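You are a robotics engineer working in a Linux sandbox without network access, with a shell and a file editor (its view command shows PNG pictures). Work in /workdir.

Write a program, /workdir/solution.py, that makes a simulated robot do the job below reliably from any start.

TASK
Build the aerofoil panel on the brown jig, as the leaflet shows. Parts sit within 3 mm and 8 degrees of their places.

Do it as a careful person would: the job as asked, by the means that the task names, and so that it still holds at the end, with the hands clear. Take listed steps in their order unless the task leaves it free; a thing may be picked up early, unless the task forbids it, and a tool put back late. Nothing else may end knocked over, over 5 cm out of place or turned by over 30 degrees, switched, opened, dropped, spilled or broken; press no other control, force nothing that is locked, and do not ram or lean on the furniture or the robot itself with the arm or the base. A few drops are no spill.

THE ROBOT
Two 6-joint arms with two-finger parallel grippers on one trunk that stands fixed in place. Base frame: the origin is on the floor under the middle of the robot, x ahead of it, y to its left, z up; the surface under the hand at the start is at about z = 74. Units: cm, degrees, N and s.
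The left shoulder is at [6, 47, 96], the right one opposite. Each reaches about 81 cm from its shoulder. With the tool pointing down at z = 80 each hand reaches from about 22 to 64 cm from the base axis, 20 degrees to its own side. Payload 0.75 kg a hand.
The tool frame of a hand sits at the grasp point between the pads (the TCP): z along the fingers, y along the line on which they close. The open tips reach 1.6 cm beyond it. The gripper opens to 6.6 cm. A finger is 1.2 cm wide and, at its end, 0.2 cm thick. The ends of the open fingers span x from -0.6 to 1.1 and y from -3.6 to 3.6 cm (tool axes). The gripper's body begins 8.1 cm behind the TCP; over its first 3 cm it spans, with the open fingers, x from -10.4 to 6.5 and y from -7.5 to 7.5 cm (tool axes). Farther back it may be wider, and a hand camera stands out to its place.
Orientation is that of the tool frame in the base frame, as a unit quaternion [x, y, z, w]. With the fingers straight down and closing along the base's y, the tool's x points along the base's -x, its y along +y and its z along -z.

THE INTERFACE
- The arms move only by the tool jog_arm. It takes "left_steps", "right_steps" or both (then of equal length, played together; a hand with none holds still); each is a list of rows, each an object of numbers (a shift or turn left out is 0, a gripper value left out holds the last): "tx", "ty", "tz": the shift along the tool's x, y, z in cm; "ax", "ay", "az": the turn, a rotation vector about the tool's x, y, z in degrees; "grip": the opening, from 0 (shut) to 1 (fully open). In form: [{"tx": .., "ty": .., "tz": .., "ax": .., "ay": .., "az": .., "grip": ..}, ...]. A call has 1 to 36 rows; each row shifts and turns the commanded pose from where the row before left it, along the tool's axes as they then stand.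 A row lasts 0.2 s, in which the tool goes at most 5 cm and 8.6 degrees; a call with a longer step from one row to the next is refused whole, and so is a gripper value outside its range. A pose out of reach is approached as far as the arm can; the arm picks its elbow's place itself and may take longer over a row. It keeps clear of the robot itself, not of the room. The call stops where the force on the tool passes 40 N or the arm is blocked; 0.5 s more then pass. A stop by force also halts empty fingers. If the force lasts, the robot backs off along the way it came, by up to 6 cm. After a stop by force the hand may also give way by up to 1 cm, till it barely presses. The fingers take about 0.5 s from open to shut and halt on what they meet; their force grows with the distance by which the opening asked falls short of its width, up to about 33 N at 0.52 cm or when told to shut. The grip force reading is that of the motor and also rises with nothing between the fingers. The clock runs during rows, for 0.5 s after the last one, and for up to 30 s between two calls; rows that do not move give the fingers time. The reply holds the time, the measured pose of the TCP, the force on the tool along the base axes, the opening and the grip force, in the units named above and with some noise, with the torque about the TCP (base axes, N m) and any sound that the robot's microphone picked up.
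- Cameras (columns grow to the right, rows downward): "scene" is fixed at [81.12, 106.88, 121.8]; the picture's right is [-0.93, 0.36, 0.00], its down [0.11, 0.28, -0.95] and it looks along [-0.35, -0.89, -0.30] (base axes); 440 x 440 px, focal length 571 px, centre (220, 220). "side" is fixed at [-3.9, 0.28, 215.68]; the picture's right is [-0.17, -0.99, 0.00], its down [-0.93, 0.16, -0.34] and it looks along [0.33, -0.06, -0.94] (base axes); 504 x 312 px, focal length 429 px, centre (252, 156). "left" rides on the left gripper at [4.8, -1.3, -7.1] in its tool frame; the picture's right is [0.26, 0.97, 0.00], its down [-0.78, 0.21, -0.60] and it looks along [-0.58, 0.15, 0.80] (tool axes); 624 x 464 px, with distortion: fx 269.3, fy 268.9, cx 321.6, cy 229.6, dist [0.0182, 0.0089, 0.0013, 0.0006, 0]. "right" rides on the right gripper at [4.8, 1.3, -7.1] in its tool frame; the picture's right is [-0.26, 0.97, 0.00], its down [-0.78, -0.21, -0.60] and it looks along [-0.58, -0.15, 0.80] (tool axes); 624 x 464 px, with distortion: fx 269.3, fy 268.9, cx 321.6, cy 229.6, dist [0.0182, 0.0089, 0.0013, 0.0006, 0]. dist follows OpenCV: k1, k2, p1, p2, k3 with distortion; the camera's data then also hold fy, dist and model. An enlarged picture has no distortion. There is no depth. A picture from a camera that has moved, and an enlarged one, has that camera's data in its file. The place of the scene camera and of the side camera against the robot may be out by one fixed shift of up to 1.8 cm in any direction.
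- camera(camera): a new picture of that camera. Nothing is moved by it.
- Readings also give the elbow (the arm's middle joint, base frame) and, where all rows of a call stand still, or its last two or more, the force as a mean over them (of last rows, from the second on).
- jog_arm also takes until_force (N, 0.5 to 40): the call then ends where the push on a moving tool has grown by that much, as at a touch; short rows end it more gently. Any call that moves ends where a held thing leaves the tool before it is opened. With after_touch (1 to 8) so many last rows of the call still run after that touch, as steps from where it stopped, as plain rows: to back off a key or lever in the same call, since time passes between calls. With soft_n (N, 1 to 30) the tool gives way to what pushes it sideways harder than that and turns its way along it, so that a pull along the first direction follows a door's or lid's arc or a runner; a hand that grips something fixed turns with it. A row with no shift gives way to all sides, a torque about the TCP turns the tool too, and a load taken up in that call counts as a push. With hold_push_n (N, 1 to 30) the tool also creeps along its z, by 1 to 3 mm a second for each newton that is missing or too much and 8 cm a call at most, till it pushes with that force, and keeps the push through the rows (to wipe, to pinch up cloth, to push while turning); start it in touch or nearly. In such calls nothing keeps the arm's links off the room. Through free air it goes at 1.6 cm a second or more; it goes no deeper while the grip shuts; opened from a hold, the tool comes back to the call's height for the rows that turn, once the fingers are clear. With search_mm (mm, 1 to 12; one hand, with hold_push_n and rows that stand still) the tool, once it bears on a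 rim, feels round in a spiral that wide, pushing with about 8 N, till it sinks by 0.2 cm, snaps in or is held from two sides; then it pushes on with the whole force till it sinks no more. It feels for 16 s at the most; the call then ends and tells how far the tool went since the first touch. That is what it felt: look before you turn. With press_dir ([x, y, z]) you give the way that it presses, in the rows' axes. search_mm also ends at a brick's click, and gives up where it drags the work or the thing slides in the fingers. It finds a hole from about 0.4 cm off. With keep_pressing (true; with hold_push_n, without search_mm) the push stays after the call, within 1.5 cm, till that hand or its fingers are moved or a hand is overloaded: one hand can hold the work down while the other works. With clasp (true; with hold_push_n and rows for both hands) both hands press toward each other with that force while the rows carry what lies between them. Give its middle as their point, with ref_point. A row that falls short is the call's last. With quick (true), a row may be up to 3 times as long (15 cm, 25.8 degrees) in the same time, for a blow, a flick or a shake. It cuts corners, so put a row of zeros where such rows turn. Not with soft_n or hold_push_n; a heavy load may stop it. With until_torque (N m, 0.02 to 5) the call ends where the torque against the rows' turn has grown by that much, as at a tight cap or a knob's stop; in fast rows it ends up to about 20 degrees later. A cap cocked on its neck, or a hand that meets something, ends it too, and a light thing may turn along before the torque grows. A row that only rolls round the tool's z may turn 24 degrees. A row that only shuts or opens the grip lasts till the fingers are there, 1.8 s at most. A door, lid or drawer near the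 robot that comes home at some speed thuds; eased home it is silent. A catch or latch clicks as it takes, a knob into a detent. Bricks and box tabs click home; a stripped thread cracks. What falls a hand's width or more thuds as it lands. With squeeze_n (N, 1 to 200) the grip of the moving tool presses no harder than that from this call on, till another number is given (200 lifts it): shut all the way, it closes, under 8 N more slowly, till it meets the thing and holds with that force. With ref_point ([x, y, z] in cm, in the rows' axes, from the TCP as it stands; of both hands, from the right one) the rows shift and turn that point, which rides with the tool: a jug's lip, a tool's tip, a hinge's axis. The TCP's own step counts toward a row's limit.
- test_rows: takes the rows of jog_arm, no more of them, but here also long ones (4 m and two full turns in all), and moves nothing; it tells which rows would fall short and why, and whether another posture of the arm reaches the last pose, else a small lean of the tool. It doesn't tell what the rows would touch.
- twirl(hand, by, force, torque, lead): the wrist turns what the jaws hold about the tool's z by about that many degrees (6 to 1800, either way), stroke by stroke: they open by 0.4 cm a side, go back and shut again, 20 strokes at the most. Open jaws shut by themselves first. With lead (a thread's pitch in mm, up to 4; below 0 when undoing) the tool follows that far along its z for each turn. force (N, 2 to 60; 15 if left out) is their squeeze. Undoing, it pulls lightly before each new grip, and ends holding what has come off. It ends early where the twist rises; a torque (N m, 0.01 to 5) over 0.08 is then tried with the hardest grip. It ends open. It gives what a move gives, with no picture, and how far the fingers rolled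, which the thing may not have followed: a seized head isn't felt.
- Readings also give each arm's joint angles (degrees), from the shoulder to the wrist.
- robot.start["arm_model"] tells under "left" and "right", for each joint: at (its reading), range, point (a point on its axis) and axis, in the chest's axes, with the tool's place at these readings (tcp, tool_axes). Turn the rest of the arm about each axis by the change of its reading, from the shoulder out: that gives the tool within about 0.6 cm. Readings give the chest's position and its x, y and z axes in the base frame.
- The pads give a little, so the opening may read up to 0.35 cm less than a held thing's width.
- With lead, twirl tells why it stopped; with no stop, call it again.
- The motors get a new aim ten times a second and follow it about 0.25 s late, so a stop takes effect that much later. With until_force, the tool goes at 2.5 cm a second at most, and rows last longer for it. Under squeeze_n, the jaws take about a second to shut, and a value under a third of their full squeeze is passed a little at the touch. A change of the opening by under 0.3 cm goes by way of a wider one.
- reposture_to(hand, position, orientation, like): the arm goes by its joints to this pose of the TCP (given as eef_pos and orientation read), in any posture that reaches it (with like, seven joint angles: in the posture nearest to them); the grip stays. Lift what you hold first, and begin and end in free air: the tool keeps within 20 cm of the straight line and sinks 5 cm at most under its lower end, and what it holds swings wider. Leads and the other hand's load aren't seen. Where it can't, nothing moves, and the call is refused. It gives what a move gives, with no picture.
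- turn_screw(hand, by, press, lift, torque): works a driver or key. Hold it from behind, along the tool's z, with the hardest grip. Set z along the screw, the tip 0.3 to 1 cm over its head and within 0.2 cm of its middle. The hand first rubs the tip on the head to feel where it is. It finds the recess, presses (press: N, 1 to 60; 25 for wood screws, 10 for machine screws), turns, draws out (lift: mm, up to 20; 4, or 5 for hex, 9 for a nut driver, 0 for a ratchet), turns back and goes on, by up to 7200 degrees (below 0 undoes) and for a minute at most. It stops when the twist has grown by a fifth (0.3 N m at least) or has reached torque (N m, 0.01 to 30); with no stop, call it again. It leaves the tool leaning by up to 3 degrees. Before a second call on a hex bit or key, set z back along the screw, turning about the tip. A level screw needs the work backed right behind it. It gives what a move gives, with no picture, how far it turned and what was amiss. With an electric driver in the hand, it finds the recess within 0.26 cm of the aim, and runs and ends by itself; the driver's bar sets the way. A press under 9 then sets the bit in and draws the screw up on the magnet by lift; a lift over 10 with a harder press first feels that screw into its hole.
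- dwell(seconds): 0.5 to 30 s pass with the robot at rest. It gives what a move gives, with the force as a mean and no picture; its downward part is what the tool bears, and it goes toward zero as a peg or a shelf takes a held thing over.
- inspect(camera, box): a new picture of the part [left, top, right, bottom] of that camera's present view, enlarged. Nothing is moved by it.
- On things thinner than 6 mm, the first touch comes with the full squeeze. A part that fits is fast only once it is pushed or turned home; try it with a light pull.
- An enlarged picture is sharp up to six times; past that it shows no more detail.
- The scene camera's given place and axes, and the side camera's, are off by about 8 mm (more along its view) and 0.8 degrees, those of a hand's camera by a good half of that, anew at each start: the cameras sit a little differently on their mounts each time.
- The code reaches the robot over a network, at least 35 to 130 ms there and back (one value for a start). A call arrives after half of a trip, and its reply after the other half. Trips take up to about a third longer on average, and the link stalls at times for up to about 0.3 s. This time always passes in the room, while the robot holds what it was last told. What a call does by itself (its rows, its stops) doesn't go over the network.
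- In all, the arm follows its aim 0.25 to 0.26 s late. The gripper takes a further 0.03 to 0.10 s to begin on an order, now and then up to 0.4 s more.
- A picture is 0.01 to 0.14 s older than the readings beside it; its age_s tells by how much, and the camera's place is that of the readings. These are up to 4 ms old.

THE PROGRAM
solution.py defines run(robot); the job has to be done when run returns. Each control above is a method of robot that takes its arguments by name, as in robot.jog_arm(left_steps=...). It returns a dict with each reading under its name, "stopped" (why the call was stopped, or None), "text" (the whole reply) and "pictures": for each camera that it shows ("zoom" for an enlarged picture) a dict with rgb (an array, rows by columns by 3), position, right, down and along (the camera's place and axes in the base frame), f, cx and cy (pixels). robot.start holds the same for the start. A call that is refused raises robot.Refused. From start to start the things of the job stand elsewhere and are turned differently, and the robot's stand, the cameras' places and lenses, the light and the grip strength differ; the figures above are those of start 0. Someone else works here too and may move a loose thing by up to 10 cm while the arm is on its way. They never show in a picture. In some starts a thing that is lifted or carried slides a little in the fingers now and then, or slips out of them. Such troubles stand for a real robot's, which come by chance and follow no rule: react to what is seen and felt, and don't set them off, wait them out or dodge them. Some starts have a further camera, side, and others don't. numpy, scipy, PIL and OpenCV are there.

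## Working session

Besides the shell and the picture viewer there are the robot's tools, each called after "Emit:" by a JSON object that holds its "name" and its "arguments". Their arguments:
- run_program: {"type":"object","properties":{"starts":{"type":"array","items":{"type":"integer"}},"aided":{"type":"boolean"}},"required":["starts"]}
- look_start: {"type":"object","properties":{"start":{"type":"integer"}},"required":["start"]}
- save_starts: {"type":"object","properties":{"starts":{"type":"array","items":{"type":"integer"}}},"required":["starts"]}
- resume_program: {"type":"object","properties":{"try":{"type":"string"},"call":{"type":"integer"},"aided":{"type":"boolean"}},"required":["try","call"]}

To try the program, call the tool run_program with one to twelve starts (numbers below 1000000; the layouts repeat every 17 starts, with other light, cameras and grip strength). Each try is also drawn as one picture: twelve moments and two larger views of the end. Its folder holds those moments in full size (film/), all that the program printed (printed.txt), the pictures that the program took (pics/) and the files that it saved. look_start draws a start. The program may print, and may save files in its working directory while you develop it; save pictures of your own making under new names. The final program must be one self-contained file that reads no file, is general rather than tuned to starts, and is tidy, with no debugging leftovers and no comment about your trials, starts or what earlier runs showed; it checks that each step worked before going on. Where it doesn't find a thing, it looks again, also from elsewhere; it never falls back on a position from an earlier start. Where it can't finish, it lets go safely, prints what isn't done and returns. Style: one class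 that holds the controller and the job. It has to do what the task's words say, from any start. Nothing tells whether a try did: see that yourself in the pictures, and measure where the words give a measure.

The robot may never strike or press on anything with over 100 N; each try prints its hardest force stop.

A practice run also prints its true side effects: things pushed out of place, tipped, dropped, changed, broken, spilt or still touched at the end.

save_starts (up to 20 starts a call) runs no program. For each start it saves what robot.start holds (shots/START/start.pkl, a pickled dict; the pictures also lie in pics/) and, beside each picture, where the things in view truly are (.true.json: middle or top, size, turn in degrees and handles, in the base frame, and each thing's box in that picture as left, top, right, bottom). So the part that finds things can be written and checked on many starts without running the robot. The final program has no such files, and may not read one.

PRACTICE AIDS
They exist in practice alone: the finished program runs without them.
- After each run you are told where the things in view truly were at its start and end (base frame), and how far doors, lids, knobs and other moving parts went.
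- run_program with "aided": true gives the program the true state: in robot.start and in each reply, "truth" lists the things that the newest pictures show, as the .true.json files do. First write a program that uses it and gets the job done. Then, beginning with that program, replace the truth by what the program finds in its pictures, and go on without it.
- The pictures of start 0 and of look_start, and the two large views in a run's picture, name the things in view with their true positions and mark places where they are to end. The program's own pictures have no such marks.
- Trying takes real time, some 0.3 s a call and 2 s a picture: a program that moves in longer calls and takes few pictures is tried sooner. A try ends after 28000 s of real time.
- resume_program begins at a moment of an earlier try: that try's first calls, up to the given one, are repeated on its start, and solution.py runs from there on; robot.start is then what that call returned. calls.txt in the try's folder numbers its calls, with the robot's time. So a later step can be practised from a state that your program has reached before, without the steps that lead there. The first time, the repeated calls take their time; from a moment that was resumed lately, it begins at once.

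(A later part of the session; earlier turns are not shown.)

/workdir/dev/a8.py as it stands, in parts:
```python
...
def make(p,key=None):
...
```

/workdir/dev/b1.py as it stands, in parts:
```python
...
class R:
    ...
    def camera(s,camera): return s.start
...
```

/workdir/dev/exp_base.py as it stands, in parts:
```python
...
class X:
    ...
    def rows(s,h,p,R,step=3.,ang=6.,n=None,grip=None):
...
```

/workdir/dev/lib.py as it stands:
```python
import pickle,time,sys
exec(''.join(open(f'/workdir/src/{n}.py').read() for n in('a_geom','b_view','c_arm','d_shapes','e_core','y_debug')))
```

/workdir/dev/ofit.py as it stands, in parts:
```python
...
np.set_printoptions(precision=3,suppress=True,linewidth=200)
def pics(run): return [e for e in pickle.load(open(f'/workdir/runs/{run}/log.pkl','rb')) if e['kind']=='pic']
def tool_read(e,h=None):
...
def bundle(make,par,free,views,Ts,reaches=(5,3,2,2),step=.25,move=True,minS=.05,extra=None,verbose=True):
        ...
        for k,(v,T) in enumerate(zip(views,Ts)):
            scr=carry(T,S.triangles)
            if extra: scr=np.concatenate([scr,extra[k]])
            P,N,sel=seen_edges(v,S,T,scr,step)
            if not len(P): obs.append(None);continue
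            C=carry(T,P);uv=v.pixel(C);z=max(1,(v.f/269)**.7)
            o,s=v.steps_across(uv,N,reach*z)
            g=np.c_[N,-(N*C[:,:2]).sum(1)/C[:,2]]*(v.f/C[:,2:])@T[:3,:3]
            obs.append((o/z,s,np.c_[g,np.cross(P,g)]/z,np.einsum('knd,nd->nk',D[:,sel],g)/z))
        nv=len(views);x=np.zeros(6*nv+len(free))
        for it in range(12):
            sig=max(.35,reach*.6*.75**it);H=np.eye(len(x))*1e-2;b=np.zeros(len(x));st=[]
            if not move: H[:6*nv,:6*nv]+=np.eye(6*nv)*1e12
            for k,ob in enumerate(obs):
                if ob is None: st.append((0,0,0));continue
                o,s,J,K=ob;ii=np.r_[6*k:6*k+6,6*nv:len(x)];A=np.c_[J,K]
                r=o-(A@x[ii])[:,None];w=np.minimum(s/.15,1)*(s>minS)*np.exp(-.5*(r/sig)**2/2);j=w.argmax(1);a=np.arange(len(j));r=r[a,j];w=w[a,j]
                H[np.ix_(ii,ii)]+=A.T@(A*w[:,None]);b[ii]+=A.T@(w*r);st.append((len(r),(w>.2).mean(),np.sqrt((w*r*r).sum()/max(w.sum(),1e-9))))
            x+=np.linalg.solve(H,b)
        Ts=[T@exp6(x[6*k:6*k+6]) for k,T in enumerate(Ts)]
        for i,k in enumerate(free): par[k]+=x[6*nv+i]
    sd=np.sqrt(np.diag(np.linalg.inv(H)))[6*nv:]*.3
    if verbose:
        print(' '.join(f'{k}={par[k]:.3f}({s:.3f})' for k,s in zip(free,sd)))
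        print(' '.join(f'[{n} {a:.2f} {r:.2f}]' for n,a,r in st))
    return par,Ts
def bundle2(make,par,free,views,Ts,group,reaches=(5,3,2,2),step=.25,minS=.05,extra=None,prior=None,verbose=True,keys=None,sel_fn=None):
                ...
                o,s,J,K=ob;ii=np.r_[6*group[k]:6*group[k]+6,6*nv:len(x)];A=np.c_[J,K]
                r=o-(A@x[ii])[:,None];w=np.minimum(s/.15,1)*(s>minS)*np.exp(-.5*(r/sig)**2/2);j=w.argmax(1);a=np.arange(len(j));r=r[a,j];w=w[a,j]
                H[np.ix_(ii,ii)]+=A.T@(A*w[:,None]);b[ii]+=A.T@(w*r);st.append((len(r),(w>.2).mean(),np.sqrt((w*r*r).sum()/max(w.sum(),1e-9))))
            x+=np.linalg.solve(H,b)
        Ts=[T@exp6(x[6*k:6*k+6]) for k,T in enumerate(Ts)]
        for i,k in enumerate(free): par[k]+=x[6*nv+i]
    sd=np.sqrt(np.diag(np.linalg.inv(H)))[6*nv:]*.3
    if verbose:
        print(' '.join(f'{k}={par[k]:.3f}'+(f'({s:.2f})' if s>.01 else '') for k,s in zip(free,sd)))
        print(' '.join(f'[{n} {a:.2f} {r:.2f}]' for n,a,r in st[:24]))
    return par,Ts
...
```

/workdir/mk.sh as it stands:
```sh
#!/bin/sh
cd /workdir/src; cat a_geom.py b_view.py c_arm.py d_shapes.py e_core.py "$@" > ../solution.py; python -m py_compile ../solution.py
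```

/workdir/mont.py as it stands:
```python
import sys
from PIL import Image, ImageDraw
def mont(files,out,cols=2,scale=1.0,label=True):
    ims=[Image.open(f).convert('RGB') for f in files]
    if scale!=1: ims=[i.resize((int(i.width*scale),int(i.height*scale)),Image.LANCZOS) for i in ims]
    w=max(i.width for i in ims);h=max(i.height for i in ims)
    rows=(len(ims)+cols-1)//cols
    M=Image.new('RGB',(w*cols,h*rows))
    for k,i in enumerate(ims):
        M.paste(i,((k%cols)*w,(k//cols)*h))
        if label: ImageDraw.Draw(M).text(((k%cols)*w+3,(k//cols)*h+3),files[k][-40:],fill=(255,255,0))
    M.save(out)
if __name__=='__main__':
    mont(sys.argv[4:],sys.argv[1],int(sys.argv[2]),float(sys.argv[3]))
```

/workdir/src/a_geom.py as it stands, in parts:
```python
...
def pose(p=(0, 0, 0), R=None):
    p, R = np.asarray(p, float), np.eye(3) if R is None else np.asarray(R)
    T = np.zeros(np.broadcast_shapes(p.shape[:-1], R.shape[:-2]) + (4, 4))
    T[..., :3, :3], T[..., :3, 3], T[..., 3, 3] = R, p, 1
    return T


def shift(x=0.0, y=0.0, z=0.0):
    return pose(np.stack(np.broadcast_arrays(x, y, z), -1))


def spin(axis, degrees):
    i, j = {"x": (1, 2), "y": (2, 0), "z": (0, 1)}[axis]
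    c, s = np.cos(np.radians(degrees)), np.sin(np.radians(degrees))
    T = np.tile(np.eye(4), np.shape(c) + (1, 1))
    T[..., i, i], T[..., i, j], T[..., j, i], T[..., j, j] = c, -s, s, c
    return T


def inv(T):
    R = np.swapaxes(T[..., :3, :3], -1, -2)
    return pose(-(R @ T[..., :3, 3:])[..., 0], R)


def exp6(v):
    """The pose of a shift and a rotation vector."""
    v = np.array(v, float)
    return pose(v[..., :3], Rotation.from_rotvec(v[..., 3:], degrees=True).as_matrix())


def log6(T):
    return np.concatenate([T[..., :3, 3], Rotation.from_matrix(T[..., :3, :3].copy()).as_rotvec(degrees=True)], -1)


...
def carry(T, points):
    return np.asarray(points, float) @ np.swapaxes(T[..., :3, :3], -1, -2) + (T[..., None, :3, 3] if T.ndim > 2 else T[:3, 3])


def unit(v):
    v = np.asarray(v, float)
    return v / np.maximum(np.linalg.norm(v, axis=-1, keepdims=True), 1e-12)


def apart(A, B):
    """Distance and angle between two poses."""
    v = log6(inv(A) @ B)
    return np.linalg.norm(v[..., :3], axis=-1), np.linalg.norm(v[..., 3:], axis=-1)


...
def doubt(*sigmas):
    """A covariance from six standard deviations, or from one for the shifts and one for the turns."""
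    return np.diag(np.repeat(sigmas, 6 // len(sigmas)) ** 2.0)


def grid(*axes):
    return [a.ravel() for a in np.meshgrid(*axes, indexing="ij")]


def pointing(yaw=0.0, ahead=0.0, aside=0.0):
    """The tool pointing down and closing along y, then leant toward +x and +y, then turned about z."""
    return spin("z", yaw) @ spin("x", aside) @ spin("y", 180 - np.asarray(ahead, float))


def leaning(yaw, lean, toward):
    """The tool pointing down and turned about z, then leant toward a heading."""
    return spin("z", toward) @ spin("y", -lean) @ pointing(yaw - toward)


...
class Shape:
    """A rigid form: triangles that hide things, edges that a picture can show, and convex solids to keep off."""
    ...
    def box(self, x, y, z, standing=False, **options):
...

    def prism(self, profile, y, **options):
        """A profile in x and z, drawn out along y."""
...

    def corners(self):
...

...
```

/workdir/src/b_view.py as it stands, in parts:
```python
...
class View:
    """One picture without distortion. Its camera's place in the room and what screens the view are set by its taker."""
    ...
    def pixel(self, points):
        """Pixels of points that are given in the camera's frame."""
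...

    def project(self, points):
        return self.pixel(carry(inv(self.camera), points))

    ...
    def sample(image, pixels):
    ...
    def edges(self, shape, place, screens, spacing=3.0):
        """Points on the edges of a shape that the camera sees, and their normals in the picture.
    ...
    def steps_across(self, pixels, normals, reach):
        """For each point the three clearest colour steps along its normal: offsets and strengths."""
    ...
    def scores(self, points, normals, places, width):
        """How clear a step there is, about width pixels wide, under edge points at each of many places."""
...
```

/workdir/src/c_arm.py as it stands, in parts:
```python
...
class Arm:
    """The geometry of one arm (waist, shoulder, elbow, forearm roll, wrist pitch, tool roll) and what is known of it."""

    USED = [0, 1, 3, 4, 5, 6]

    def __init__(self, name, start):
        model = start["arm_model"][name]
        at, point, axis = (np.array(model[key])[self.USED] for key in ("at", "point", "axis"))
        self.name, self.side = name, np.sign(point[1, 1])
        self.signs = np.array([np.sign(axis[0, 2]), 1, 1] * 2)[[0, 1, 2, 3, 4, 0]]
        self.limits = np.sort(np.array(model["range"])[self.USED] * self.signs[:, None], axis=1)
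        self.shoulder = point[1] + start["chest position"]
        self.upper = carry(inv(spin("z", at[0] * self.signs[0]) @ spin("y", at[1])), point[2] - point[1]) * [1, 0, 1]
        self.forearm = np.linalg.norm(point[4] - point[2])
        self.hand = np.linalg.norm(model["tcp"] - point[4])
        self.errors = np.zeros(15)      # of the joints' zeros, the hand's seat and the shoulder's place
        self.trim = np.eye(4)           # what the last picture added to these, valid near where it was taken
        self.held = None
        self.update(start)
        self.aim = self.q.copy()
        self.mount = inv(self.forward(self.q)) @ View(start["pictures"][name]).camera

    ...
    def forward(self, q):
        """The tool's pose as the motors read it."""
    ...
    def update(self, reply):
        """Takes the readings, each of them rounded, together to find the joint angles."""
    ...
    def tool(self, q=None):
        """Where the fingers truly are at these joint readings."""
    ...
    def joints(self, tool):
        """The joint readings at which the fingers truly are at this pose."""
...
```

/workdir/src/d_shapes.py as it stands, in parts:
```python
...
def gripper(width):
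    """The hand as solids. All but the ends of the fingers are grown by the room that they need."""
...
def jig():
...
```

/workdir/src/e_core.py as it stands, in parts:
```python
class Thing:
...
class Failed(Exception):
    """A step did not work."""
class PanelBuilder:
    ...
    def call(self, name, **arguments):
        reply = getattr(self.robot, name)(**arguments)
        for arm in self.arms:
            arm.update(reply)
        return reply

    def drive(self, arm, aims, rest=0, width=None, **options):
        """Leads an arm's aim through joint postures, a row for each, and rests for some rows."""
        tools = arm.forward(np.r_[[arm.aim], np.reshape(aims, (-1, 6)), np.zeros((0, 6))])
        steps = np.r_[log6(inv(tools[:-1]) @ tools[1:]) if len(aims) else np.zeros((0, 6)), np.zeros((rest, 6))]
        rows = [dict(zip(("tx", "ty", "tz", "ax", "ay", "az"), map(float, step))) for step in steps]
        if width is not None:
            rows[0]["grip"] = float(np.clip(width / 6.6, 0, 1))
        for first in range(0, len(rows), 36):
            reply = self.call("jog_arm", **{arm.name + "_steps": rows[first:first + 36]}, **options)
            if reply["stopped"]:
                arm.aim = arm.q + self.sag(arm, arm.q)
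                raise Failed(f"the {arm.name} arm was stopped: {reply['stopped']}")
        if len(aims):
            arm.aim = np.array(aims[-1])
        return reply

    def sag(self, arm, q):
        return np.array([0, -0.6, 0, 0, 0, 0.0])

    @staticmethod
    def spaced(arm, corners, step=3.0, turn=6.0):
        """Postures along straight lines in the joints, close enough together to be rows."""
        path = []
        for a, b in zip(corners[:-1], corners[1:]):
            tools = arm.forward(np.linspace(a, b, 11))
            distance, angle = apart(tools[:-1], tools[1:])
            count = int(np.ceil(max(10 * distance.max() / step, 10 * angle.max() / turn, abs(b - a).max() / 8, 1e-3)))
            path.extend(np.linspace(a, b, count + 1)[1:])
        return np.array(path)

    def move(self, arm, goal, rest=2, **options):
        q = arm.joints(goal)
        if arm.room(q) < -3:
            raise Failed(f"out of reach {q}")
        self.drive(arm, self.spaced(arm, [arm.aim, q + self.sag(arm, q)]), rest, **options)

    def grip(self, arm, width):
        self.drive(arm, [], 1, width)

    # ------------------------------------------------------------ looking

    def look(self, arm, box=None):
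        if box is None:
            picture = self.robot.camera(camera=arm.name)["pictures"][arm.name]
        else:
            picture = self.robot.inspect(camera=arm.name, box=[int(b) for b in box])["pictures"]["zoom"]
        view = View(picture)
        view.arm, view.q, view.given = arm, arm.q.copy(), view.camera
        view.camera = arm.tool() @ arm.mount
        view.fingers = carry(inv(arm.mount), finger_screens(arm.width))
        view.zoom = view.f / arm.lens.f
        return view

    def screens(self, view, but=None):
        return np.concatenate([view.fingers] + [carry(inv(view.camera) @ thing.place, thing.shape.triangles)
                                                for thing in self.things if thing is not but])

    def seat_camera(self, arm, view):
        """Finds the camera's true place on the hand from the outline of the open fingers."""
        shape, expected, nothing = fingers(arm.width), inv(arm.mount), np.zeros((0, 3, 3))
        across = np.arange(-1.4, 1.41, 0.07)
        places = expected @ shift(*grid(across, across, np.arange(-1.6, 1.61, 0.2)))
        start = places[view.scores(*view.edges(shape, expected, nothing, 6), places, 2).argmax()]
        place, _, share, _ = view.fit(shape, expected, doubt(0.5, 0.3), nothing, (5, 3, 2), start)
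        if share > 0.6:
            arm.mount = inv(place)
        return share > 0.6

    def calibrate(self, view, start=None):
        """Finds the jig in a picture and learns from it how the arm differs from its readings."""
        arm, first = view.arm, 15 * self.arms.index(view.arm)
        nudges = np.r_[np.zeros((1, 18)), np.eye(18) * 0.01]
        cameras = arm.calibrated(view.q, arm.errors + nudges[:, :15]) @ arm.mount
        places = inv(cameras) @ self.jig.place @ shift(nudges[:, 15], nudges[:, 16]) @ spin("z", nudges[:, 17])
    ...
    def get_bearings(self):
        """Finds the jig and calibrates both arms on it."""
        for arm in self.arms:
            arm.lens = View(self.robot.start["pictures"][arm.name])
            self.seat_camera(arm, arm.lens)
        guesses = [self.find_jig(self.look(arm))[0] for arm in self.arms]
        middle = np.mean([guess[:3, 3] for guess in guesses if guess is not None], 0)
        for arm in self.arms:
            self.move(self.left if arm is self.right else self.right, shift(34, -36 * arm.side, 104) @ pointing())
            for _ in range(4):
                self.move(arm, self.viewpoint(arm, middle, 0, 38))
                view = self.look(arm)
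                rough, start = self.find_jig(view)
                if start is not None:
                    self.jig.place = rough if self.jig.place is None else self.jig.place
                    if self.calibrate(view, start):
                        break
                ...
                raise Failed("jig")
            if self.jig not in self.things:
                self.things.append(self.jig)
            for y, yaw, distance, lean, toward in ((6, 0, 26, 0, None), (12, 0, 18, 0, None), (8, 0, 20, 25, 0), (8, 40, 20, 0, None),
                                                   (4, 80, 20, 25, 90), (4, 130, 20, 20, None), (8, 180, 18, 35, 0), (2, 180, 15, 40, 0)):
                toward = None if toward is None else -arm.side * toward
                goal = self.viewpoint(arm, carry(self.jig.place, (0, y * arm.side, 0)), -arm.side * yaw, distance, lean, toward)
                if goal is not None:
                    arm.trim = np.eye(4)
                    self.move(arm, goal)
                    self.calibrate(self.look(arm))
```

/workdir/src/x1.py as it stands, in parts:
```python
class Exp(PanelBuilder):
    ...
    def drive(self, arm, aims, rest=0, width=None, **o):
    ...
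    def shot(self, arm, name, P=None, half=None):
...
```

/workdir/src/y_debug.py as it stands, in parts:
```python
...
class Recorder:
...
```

```bash
cd /workdir/src; python - <<'E'
s=open('e_core.py').read()
a=s.index('    def sag(self, arm, q):'); b=s.index('    def grip(self, arm, width):')
s=s[:a]+'''    @staticmethod
    def spaced(arm, corners, step=3.0, turn=6.0):
        """Postures along straight lines in the joints, close enough together to be rows."""
        path = []
        for a, b in zip(corners[:-1], corners[1:]):
            tools = arm.forward(np.linspace(a, b, 11))
            distance, angle = apart(tools[:-1], tools[1:])
            count = int(np.ceil(max(10 * distance.max() / step, 10 * angle.max() / turn, abs(b - a).max() / 8, 1e-3)))
            path.extend(np.linspace(a, b, count + 1)[1:])
        return np.array(path)

    def follow(self, arm, postures, rest=0, **options):
        """Takes the joints through postures, each aimed ahead by what its friction swallows."""
        lag, last, aims = arm.aim - arm.q, arm.q, []
        for q in postures:
            lag = np.where(abs(q - last) > 0.04, Arm.SAG + Arm.PLAY * np.sign(q - last), lag)
            aims.append(q + lag)
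            last = np.where(abs(q - last) > 0.04, q, last)
        return self.drive(arm, self.spaced(arm, [arm.aim] + aims, 4.5, 8), rest, **options)

    def clearance(self, shape, places, skip=(), far=1.5):
        """How near a shape comes to the things at each of its places, up to far."""
        return np.min([np.full(len(places), far)] + [thing.shape.clearance(shape, inv(thing.place) @ places, far)
                                                     for thing in self.things if thing not in skip], 0)

    def free_room(self, arm, tools, width=None):
        """The clearance of a hand and of what it holds."""
        skip = (arm.held, arm.body)
        room = self.clearance(gripper(round(arm.width if width is None else width, 1)), tools, skip)
        return room if arm.held is None else np.minimum(room, self.clearance(arm.held.shape, tools @ arm.hold, skip))

    def travel(self, arm, goal, rest=2, width=None):
        """Takes a hand to a pose through free air: straight, over a hump, or drawn in on the way."""
        arm.trim = np.eye(4)
        a, b = arm.q, arm.joints(goal)
        if arm.room(b) < -2:
            raise Failed(f"a pose is out of the {arm.name} arm's reach")
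        ways = [[a, b]] + [[a, a + (b - a) * 0.1 - [0, hump, 0, 0, 0, 0], b - (b - a) * 0.1 - [0, hump, 0, 0, 0, 0], b] for hump in (6, 14)]
        ways.append([a] + [np.array([q[0], -5, 100, 0, 80, q[5]]) for q in (a, b)] + [b])
        wide = max(arm.width, width or 0)
        need = min(1.2, self.free_room(arm, arm.tool(np.array([a, b])), wide).min() - 0.15)
        for way in ways:
            if self.free_room(arm, arm.tool(self.spaced(arm, way, 1.5, 4)), wide).min() >= need:
                return self.follow(arm, self.spaced(arm, way), rest, width=width)
        raise Failed(f"the {arm.name} arm has no free way")

'''+s[b:]
s=s.replace('''        for arm in self.arms:
            arm.update(reply)
        return reply
''','''        for arm in self.arms:
            arm.update(reply)
        return reply
''')
s=s.replace('arm.aim = arm.q + self.sag(arm, arm.q)','arm.aim = arm.q + Arm.SAG')
s=s.replace('''                    arm.trim = np.eye(4)
                    self.move(arm, goal)''','''                    self.travel(arm, goal)''')
s=s.replace('self.move(','self.travel(')
open('e_core.py','w').write(s)
s=open('c_arm.py').read()
s=s.replace('''    USED = [0, 1, 3, 4, 5, 6]
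''','''    USED = [0, 1, 3, 4, 5, 6]
    SAG = np.array([0.05, -0.8, 0.55, 0, -0.4, 0])          # how far the aim stands off a joint at rest,
    PLAY = np.array([0.33, 0.8, 0.35, 0.12, 0.12, 0.12])    # and how much farther friction keeps it from a moving one
''')
s=s.replace("        self.held = None\n","        self.held = self.hold = self.body = None\n")
open('c_arm.py','w').write(s)
E
cat > x2.py <<'E'


def run(robot):
    B = Exp(Recorder(robot)); R, L = B.arms
    try:
        B.get_bearings()
        print('jig', log6(B.jig.place), robot and B.robot.n)
        J = B.jig.place
        def block(x, y, z): B.things.append(Thing('x', Shape().box(x, y, z), np.eye(4)))
        block((20, 95), (-64, 60), (70, 78.5)); block((0, 100), (-80, -63), (60, 140)); block((38, 44), (-50, -42), (74, 81))
        B.things.append(Thing('x', Shape().prism([(62, 74), (80, 101), (92, 74)], (-33, 14)), np.eye(4)))
        B.travel(L, shift(30, 45, 104) @ pointing())
        def series(arm, name, P, half, combos, dist=17):
            P = np.array(P, float)
            for k, (toward, lean, dyaw) in enumerate(combos):
                ahead = arm.mount[:3, 3] * [1, 0, 1] + dist * unit([-0.3, 0, 1])
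                for l in np.arange(lean, lean - 21, -5):
                    T = pose(P) @ leaning(toward + dyaw, l, toward) @ pose(-ahead)
                    if arm.room(arm.joints(T)) > 3 and B.free_room(arm, T[None])[0] > 1.2:
                        break
                else:
                    print('skip', name, k); continue
                try:
                    B.travel(arm, T)
                except Failed as e:
                    print(name, k, e); continue
                print(name, k, toward, l)
                B.shot(arm, f'{name}{k}')
                if half: B.shot(arm, f'{name}{k}z', P, half)
        series(R, 'foam', (57.2, -36.3, 75.3), 70, [(10, 60, 0), (-80, 55, 0), (95, 55, 0), (50, 50, 0), (0, 10, 180)])
        series(R, 'tray', (46, -32, 74.7), 60, [(0, 15, 0), (0, 15, 180), (-70, 55, 0), (20, 55, 0), (100, 50, 0)])
        series(R, 'pitot', (41, -46, 76), 85, [(0, 15, 0), (0, 15, 180), (-50, 55, 0), (20, 50, 0), (-100, 55, 0), (-140, 45, 0)])
        series(R, 'servo', (61, -19, 75.5), 55, [(0, 20, 0), (0, 25, 180), (90, 55, 0), (50, 45, 0)])
        series(R, 'stand', (32, -17, 75), 110, [(90, 55, 0), (0, 15, 0), (45, 45, 0), (90, 10, 180)], 20)
        series(R, 'rack', (48, 17, 76), 150, [(90, 65, 0), (70, 60, 0)], 30)
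        series(R, 'room', (55, -48, 74), 0, [(0, 15, 0), (0, 15, 180), (-90, 20, 0)], 36)
        series(R, 'leaf', (62, -20, 78), 0, [(0, 25, 0), (60, 40, 0)], 34)
        B.travel(R, shift(30, -45, 104) @ pointing())
        series(L, 'lrack', (48, 25, 76), 0, [(0, 15, 0), (0, 15, 180), (-90, 20, 0), (0, 45, 0)], 24)
        series(L, 'lrib', (48, 34, 76), 130, [(-90, 55, 0), (-60, 55, 0)], 24)
        series(L, 'lrib0', (48, 16, 76), 130, [(90, 45, 0), (60, 45, 0)], 24)
        series(L, 'lstand', (32, 1, 75), 110, [(-90, 55, 0), (-60, 30, 0)], 20)
        series(L, 'lleaf', (62, 5, 78), 0, [(0, 25, 0), (-60, 40, 0)], 34)
    except Exception:
        traceback.print_exc(file=sys.stdout)
    pickle.dump((B.log, B.shots), open('log.pkl', 'wb'))
E
../mk.sh y_debug.py x1.py x2.py
```

```text
(no output)
```

Emit:
{"name": "run_program", "arguments": {"starts": [0]}}

```text
start 0: the program ran to its end; ended at 304 s after 146 calls; force stops 0; side effects: none; picture: runs/014_start0/film.png
truly, at the start (base frame, cm): plywood rib middle [48.0, 34.1, 76.3], turned -90.0 degrees; plywood rib middle [48.0, 31.5, 76.3], turned -90.0 degrees; end rib middle [48.0, 28.9, 76.3], turned -90.0 degrees; plywood rib middle [48.0, 26.3, 76.3], turned -90.0 degrees; plywood rib middle [48.0, 23.7, 76.3], turned -90.0 degrees; plywood rib middle [48.0, 21.1, 76.3], turned -90.0 degrees; end rib middle [48.0, 18.5, 76.3], turned -90.0 degrees; plywood rib middle [48.0, 15.9, 76.3], turned -90.0 degrees; spruce spar middle [26.0, -8.5, 74.4], turned -88.0 degrees; spruce spar middle [35.1, -8.0, 75.6], turned -90.0 degrees; carbon tube middle [32.2, -8.0, 75.6], turned -90.0 degrees; foam nose block middle [58.3, -56.4, 75.3], turned -106.0 degrees; foam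 nose block middle [71.0, -41.4, 75.3], turned 154.0 degrees; foam nose block middle [33.4, -57.6, 75.3], turned 123.0 degrees; foam nose block middle [57.2, -36.3, 75.3], turned 99.0 degrees; foam nose block middle [42.7, -57.1, 75.3], turned 92.0 degrees
truly, at the end (base frame, cm): plywood rib middle [48.0, 34.1, 76.3], turned -90.0 degrees; plywood rib middle [48.0, 31.5, 76.3], turned -90.0 degrees; end rib middle [48.0, 28.9, 76.3], turned -90.0 degrees; plywood rib middle [48.0, 26.3, 76.3], turned -90.0 degrees; plywood rib middle [48.0, 23.7, 76.3], turned -90.0 degrees; plywood rib middle [48.0, 21.1, 76.3], turned -90.0 degrees; end rib middle [48.0, 18.5, 76.3], turned -90.0 degrees; plywood rib middle [48.0, 15.9, 76.3], turned -90.0 degrees; spruce spar middle [26.0, -8.5, 74.4], turned -88.0 degrees; spruce spar middle [35.1, -8.0, 75.6], turned -90.0 degrees; carbon tube middle [32.2, -8.0, 75.6], turned -90.0 degrees; foam nose block middle [58.3, -56.4, 75.3], turned -106.0 degrees; foam nose block middle [71.0, -41.4, 75.3], turned 154.0 degrees; foam nose block middle [33.4, -57.6, 75.3], turned 123.0 degrees; foam nose block middle [57.2, -36.3, 75.3], turned 99.0 degrees; foam nose block middle [42.7, -57.1, 75.3], turned 92.0 degrees
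jig [49.76 -7.91 75.85  0.    0.    0.18] 40
skip foam 0
foam 1 -80 45
foam 2 95 35
foam 3 50 35
foam 4 0 10
tray 0 0 15
tray 1 0 15
tray 2 -70 40
skip tray 3
tray 4 100 35
pitot 0 0 15
skip pitot 1
pitot 2 -50 50
skip pitot 3
pitot 4 -100 50
pitot 5 -140 45
servo 0 0 20
servo 1 0 25
skip servo 2
servo 3 50 45
stand 0 90 50
stand 1 0 15
stand 2 45 25
stand 3 90 10
rack 0 90 60
rack 1 70 50
room 0 0 15
skip room 1
room 2 -90 20
leaf 0 0 25
leaf 1 60 40
lrack 0 0 15
lrack 1 0 15
lrack 2 -90 20
lrack 3 0 45
lrib 0 -90 55
lrib 1 -60 55
skip lrib0 0
lrib0 1 60 35
lstand 0 -90 50
lstand 1 -60 30
lleaf 0 0 25
lleaf 1 -60 40
```

```bash
cd /workdir/runs/014_start0; python ../../mont.py ../../tmp/m.png 4 0.72 foam{1,2,3,4}z.png tray{0,1,2,4}z.png pitot{0,2,4,5}z.png servo{0,1,3}z.png stand0z.png; python ../../mont.py ../../tmp/m2.png 3 0.9 rack0z.png rack1z.png lrib0z.png lrib1z.png lrack0.png lrack1.png room0.png room2.png leaf1.png
```

```text
(no output)
```

View /workdir/tmp/m.png

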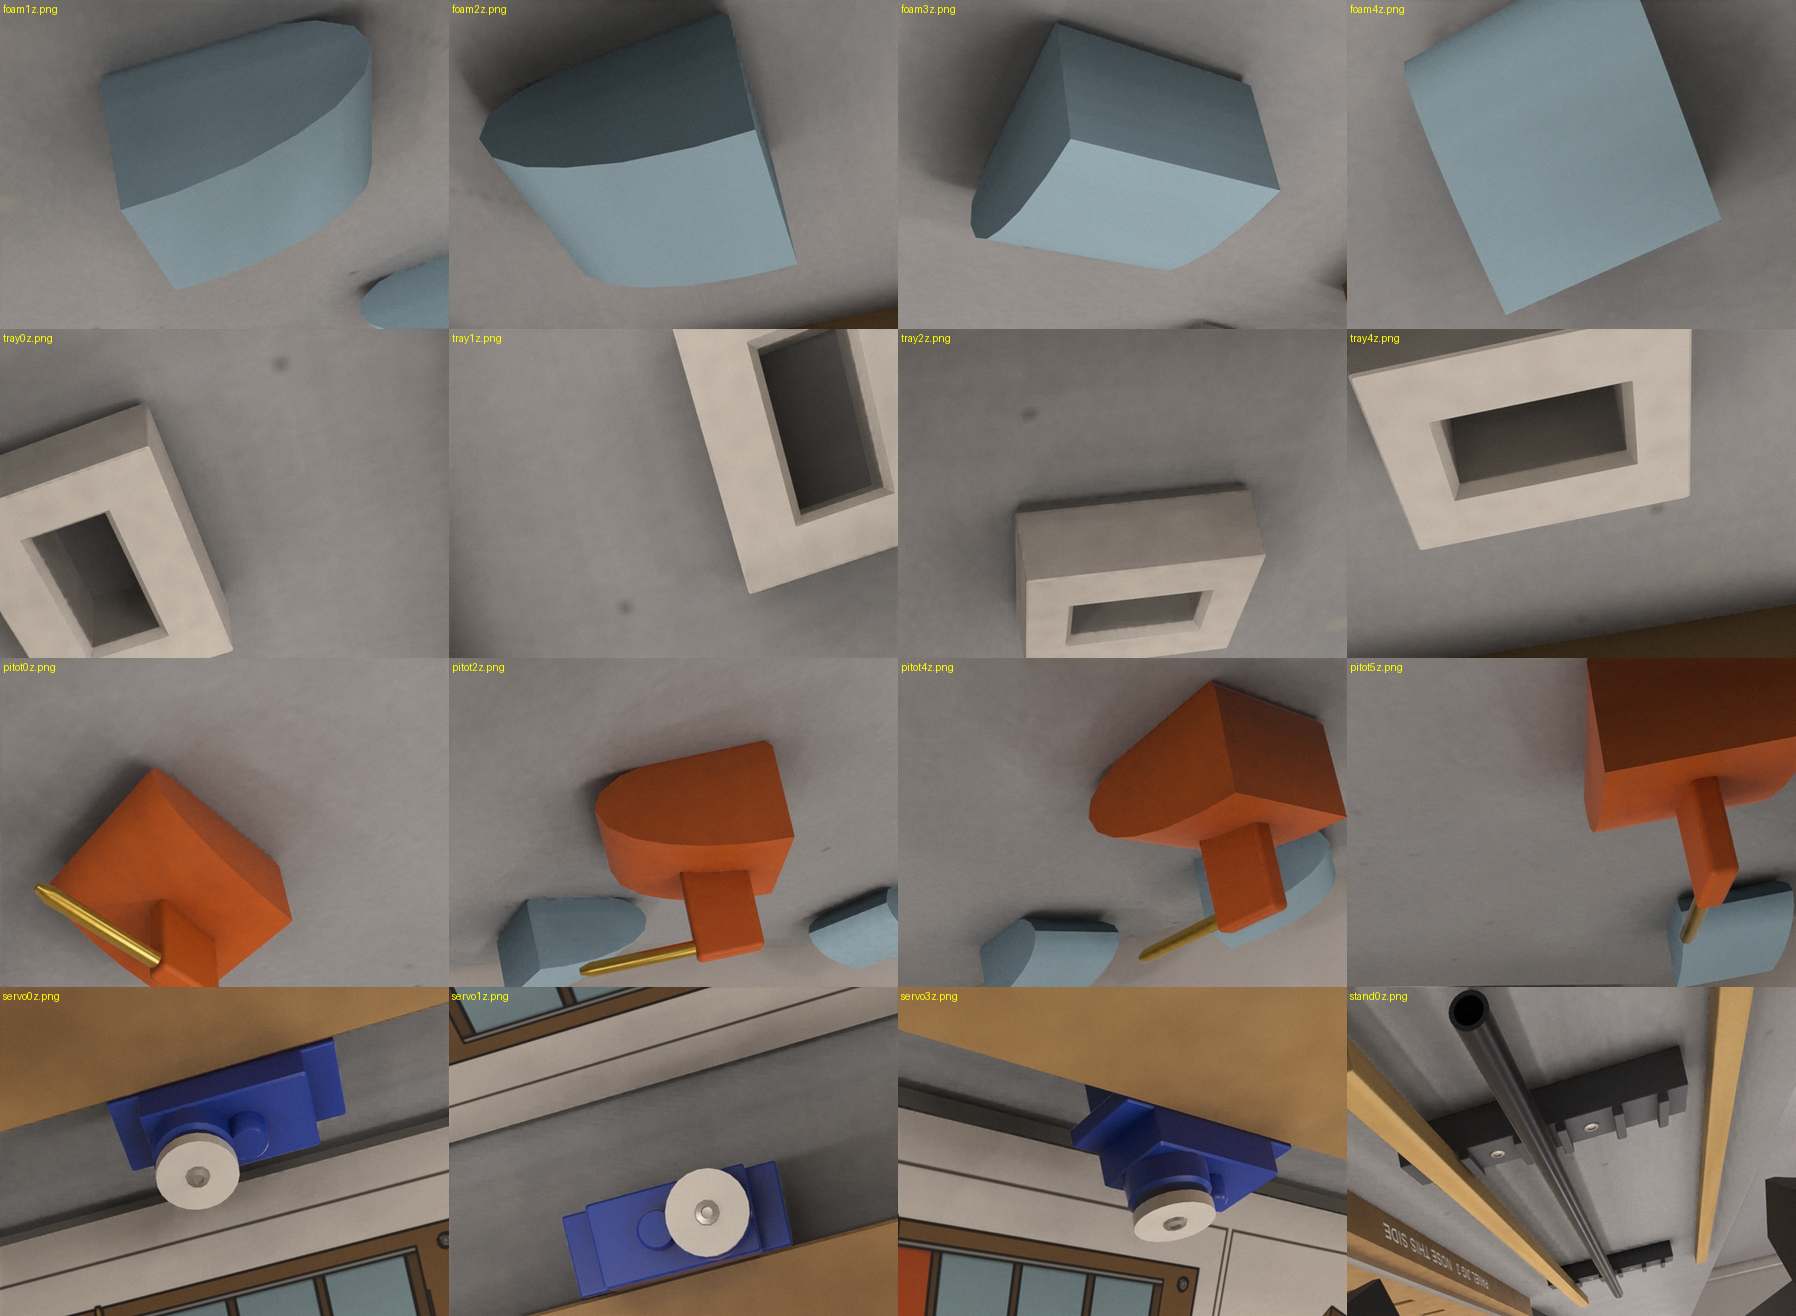

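View /workdir/tmp/m2.png

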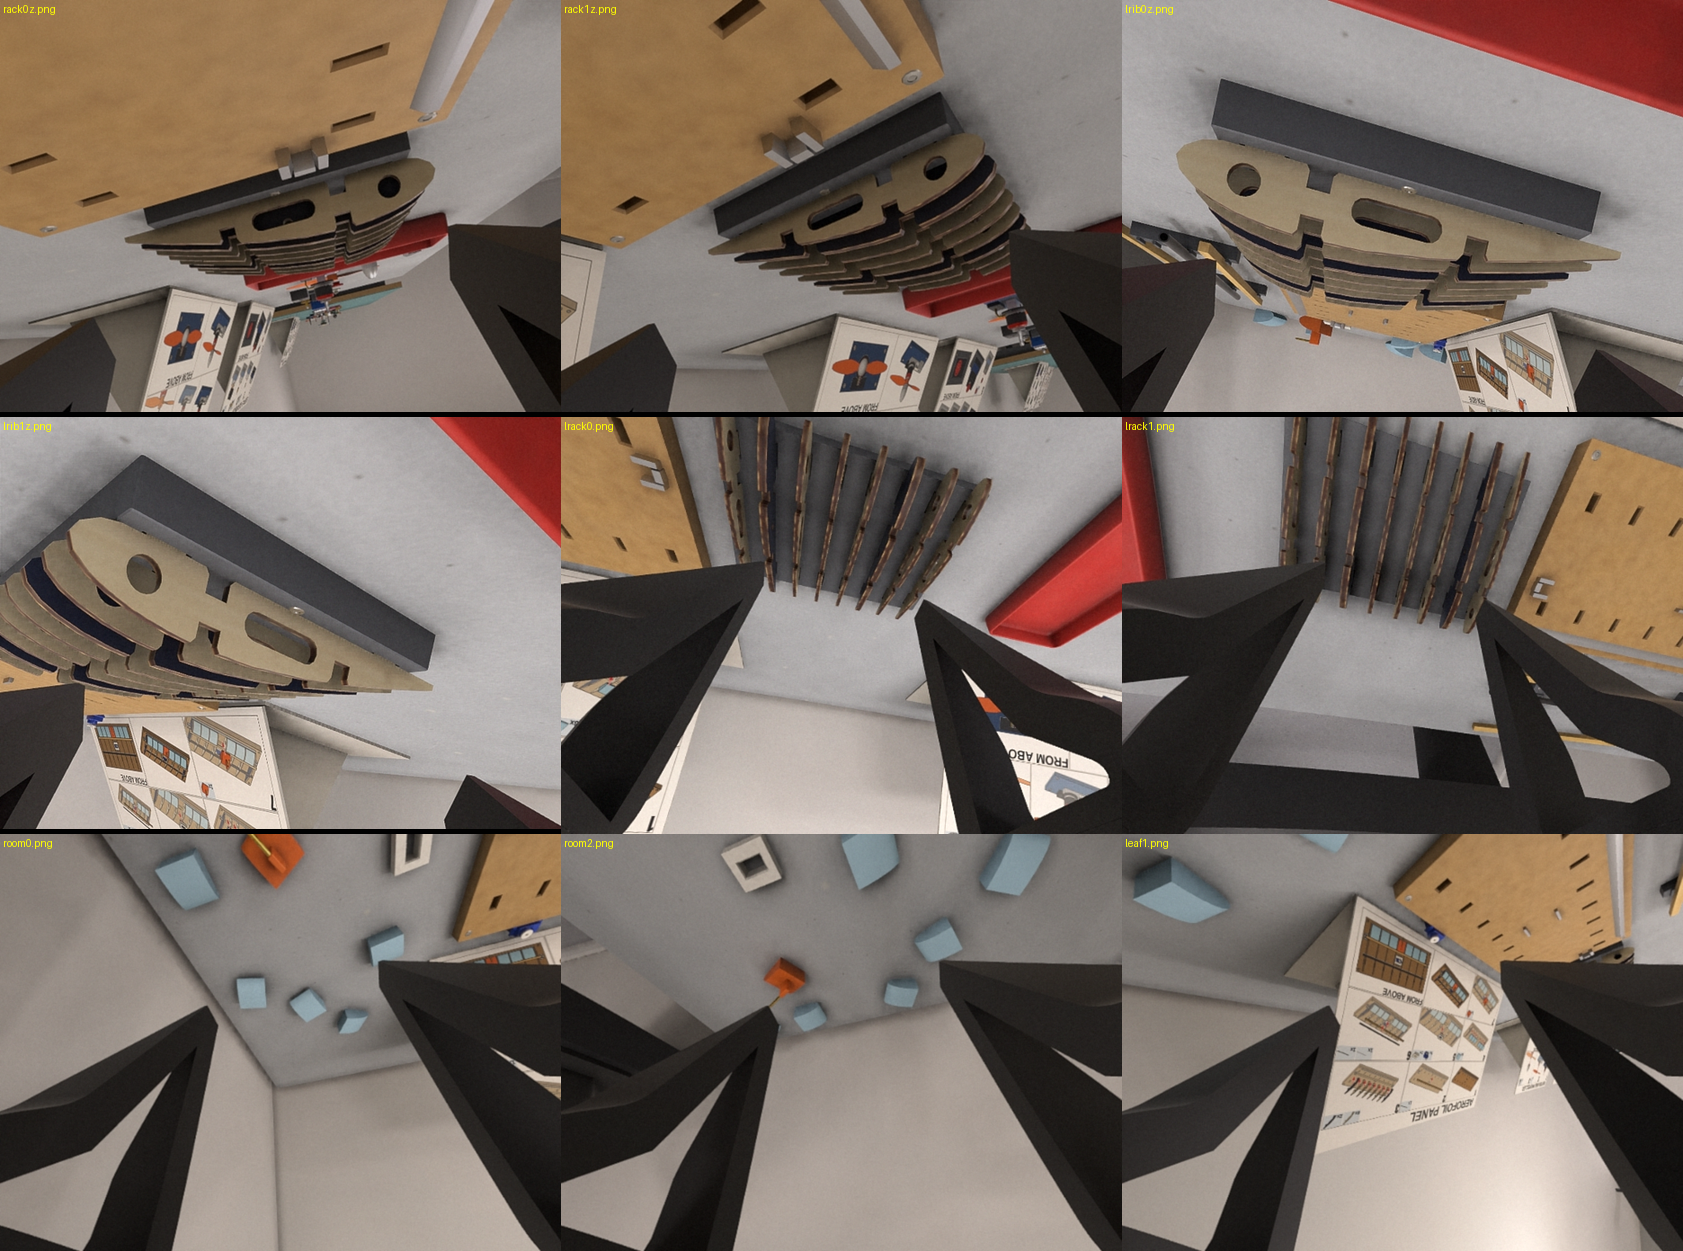

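```bash
cd /workdir/dev; cat >> lib.py <<'E'
def load_shots(run):
    out={}
    for k,s in pickle.load(open(f'/workdir/runs/{run}/log.pkl','rb'))[1].items():
        v=View(s['pic']);v.camera,v.fingers,v.zoom,v.info=s['camera'],s['fingers'],s['zoom'],s;out[k]=v
    return out
def ortho(v,T,u,w,ppc=90,name=None,items=()):
    "plane x-z of the frame T (in room)"
    U,W=np.meshgrid(np.arange(*u,1/ppc),np.arange(w[1],w[0],-1/ppc))
    P=carry(T,np.stack([U,0*U,W],-1))
    im=np.clip(v.sample(v.rgb,v.project(P)),0,255)
    im=(255*(im/255)**.7).astype(np.uint8).copy()
    for a in range(int(np.ceil(u[0])),int(u[1])+1):
        x=int(round((a-u[0])*ppc));im[::4,min(x,im.shape[1]-1)]=(255,0,0);cv2.putText(im,str(a),(x+2,12),0,.45,(255,0,0))
    for a in range(int(np.ceil(w[0])),int(w[1])+1):
        y=int(round((w[1]-a)*ppc));im[min(y,im.shape[0]-1),::4]=(255,0,0);cv2.putText(im,str(a),(2,y-2),0,.45,(255,0,0))
    for poly in items:
        for a,b in zip(poly,np.roll(poly,-1,0)):
            for t in np.linspace(0,1,int(np.linalg.norm(np.subtract(a,b))*ppc/4)+2):
                p=np.array(a)*(1-t)+np.array(b)*t
                x,y=int(round((p[0]-u[0])*ppc)),int(round((w[1]-p[1])*ppc))
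                if 0<=x<im.shape[1] and 0<=y<im.shape[0]: im[y,x]=(0,255,0)
    if name: Image.fromarray(im).save(name)
    return im
def tile(ims,cols,name,scale=1):
    h=max(i.shape[0] for i in ims);w=max(i.shape[1] for i in ims)
    M=np.zeros((h*((len(ims)+cols-1)//cols),w*cols,3),np.uint8)
    for k,i in enumerate(ims): M[k//cols*h:k//cols*h+i.shape[0],k%cols*w:k%cols*w+i.shape[1]]=i
    Image.fromarray(cv2.resize(M,None,fx=scale,fy=scale,interpolation=cv2.INTER_AREA)).save(name)
def bundle(make,par,free,views,places,reaches=(6,4,3,2,2),sig=(.15,.25),extra=None,part=(1,1,.01,.01,.01,5),world=None):
    """places: of the shape in each camera (start); world: the shape's place in the room (common prior)"""
    par=dict(par);places=list(places);nv=len(views)
    for reach in reaches:
        S=make(par);others=[make({**par,f:par[f]+1e-4}) for f in free];obs=[]
        for v,T in zip(views,places):
            scr=v.fingers if extra is None else np.concatenate([v.fingers,carry(inv(v.camera),extra)])
            P,N=v.edges(S,T,scr,2)
            a,b=S.edges[:,0],S.edges[:,1];d=b-a
            t=np.clip(((P[:,None]-a)*d).sum(2)/np.maximum((d*d).sum(1),1e-9),0,1);i=np.linalg.norm(a+t[...,None]*d-P[:,None],axis=2).argmin(1);t=t[np.arange(len(P)),i][:,None]
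            D=np.array([(o.edges[i,0]*(1-t)+o.edges[i,1]*t-P)/1e-4 for o in others]).reshape(len(free),len(P),3)
            C=carry(T,P);z=v.zoom**.7;o,s=v.steps_across(v.pixel(C),N,reach*z)
            g=np.c_[N,-(N*C[:,:2]).sum(1)/C[:,2]]*(v.f/C[:,2:])@T[:3,:3]
            obs.append((o/z,np.clip((s-.03)/.08,0,1),np.c_[g,np.radians(np.cross(P,g)),np.einsum('knd,nd->nk',D,g)]/z))
        x=np.zeros(6*nv+6+len(free))
        for it in range(12):
            w0=max(.5,reach*1.0*.75**it);H=np.eye(len(x))*1.;b=np.zeros(len(x));st=[]
            ii=np.arange(6*nv,6*nv+6);H[ii,ii]+=1/np.array(part)**2
            for k,(o,s,A) in enumerate(obs):
                ii=np.r_[6*k:6*k+6,6*nv+6:len(x)]
                r=o-(A@x[ii])[:,None];w=s*np.exp(-(r/w0)**2);j=w.argmax(1);a=np.arange(len(j));r=r[a,j];w=w[a,j]
                H[np.ix_(ii,ii)]+=A.T@(A*w[:,None])*2;b[ii]+=A.T@(w*r)*2;st.append((len(r),(w>.2).mean(),np.sqrt((w*r*r).sum()/max(w.sum(),1e-9))))
                e=log6(inv(places[k])@inv(views[k].camera)@world);W=np.linalg.inv(doubt(*sig));ii=np.r_[6*k:6*k+6,6*nv:6*nv+6];A=np.c_[np.eye(6),-np.eye(6)]
                H[np.ix_(ii,ii)]+=A.T@W@A;b[ii]+=A.T@W@(e-A@x[ii])
            x+=np.linalg.solve(H,b)
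        places=[T@exp6(x[6*k:6*k+6]) for k,T in enumerate(places)];world=world@exp6(x[6*nv:6*nv+6])
        for i,f in enumerate(free): par[f]+=x[6*nv+6+i]
    sd=np.sqrt(np.diag(np.linalg.inv(H)))[6*nv+6:]
    print(' '.join(f'{k}={par[k]:.3f}'+(f'({s:.2f})' if s>.012 else '') for k,s in zip(free,sd)))
    print(' '.join(f'[{n} {a:.2f} {r:.2f}]' for n,a,r in st), log6(world))
    print(np.array([log6(inv(world)@v.camera@T) for v,T in zip(views,places)]))
    return par,places,world
def search(v,S,world,r=.8,dyaw=20):
    best=None
    for yaw in np.arange(-dyaw,dyaw+1,5):
        T=inv(v.camera)@world@spin('z',yaw);a=np.arange(-r,r+.01,.08);Ts=T@shift(*grid(a,a))
        s=v.scores(*v.edges(S,T,v.fingers,6),Ts,2*v.zoom**.7)
        if best is None or s.max()>best[0]: best=s.max(),Ts[s.argmax()]
    return best[1]
E
cat > c5.py <<'E'
from lib import *
V=load_shots('014_start0')
ims=[ortho(V[k],shift(47.8,y,74),(-9.5,9.5),(0,5)) for k,y in(('lrib0z',34.4),('lrib1z',34.4),('rack0z',15.8))]
tile(ims,1,'../tmp/m.png')
E
python c5.py
```

```text
(no output)
```

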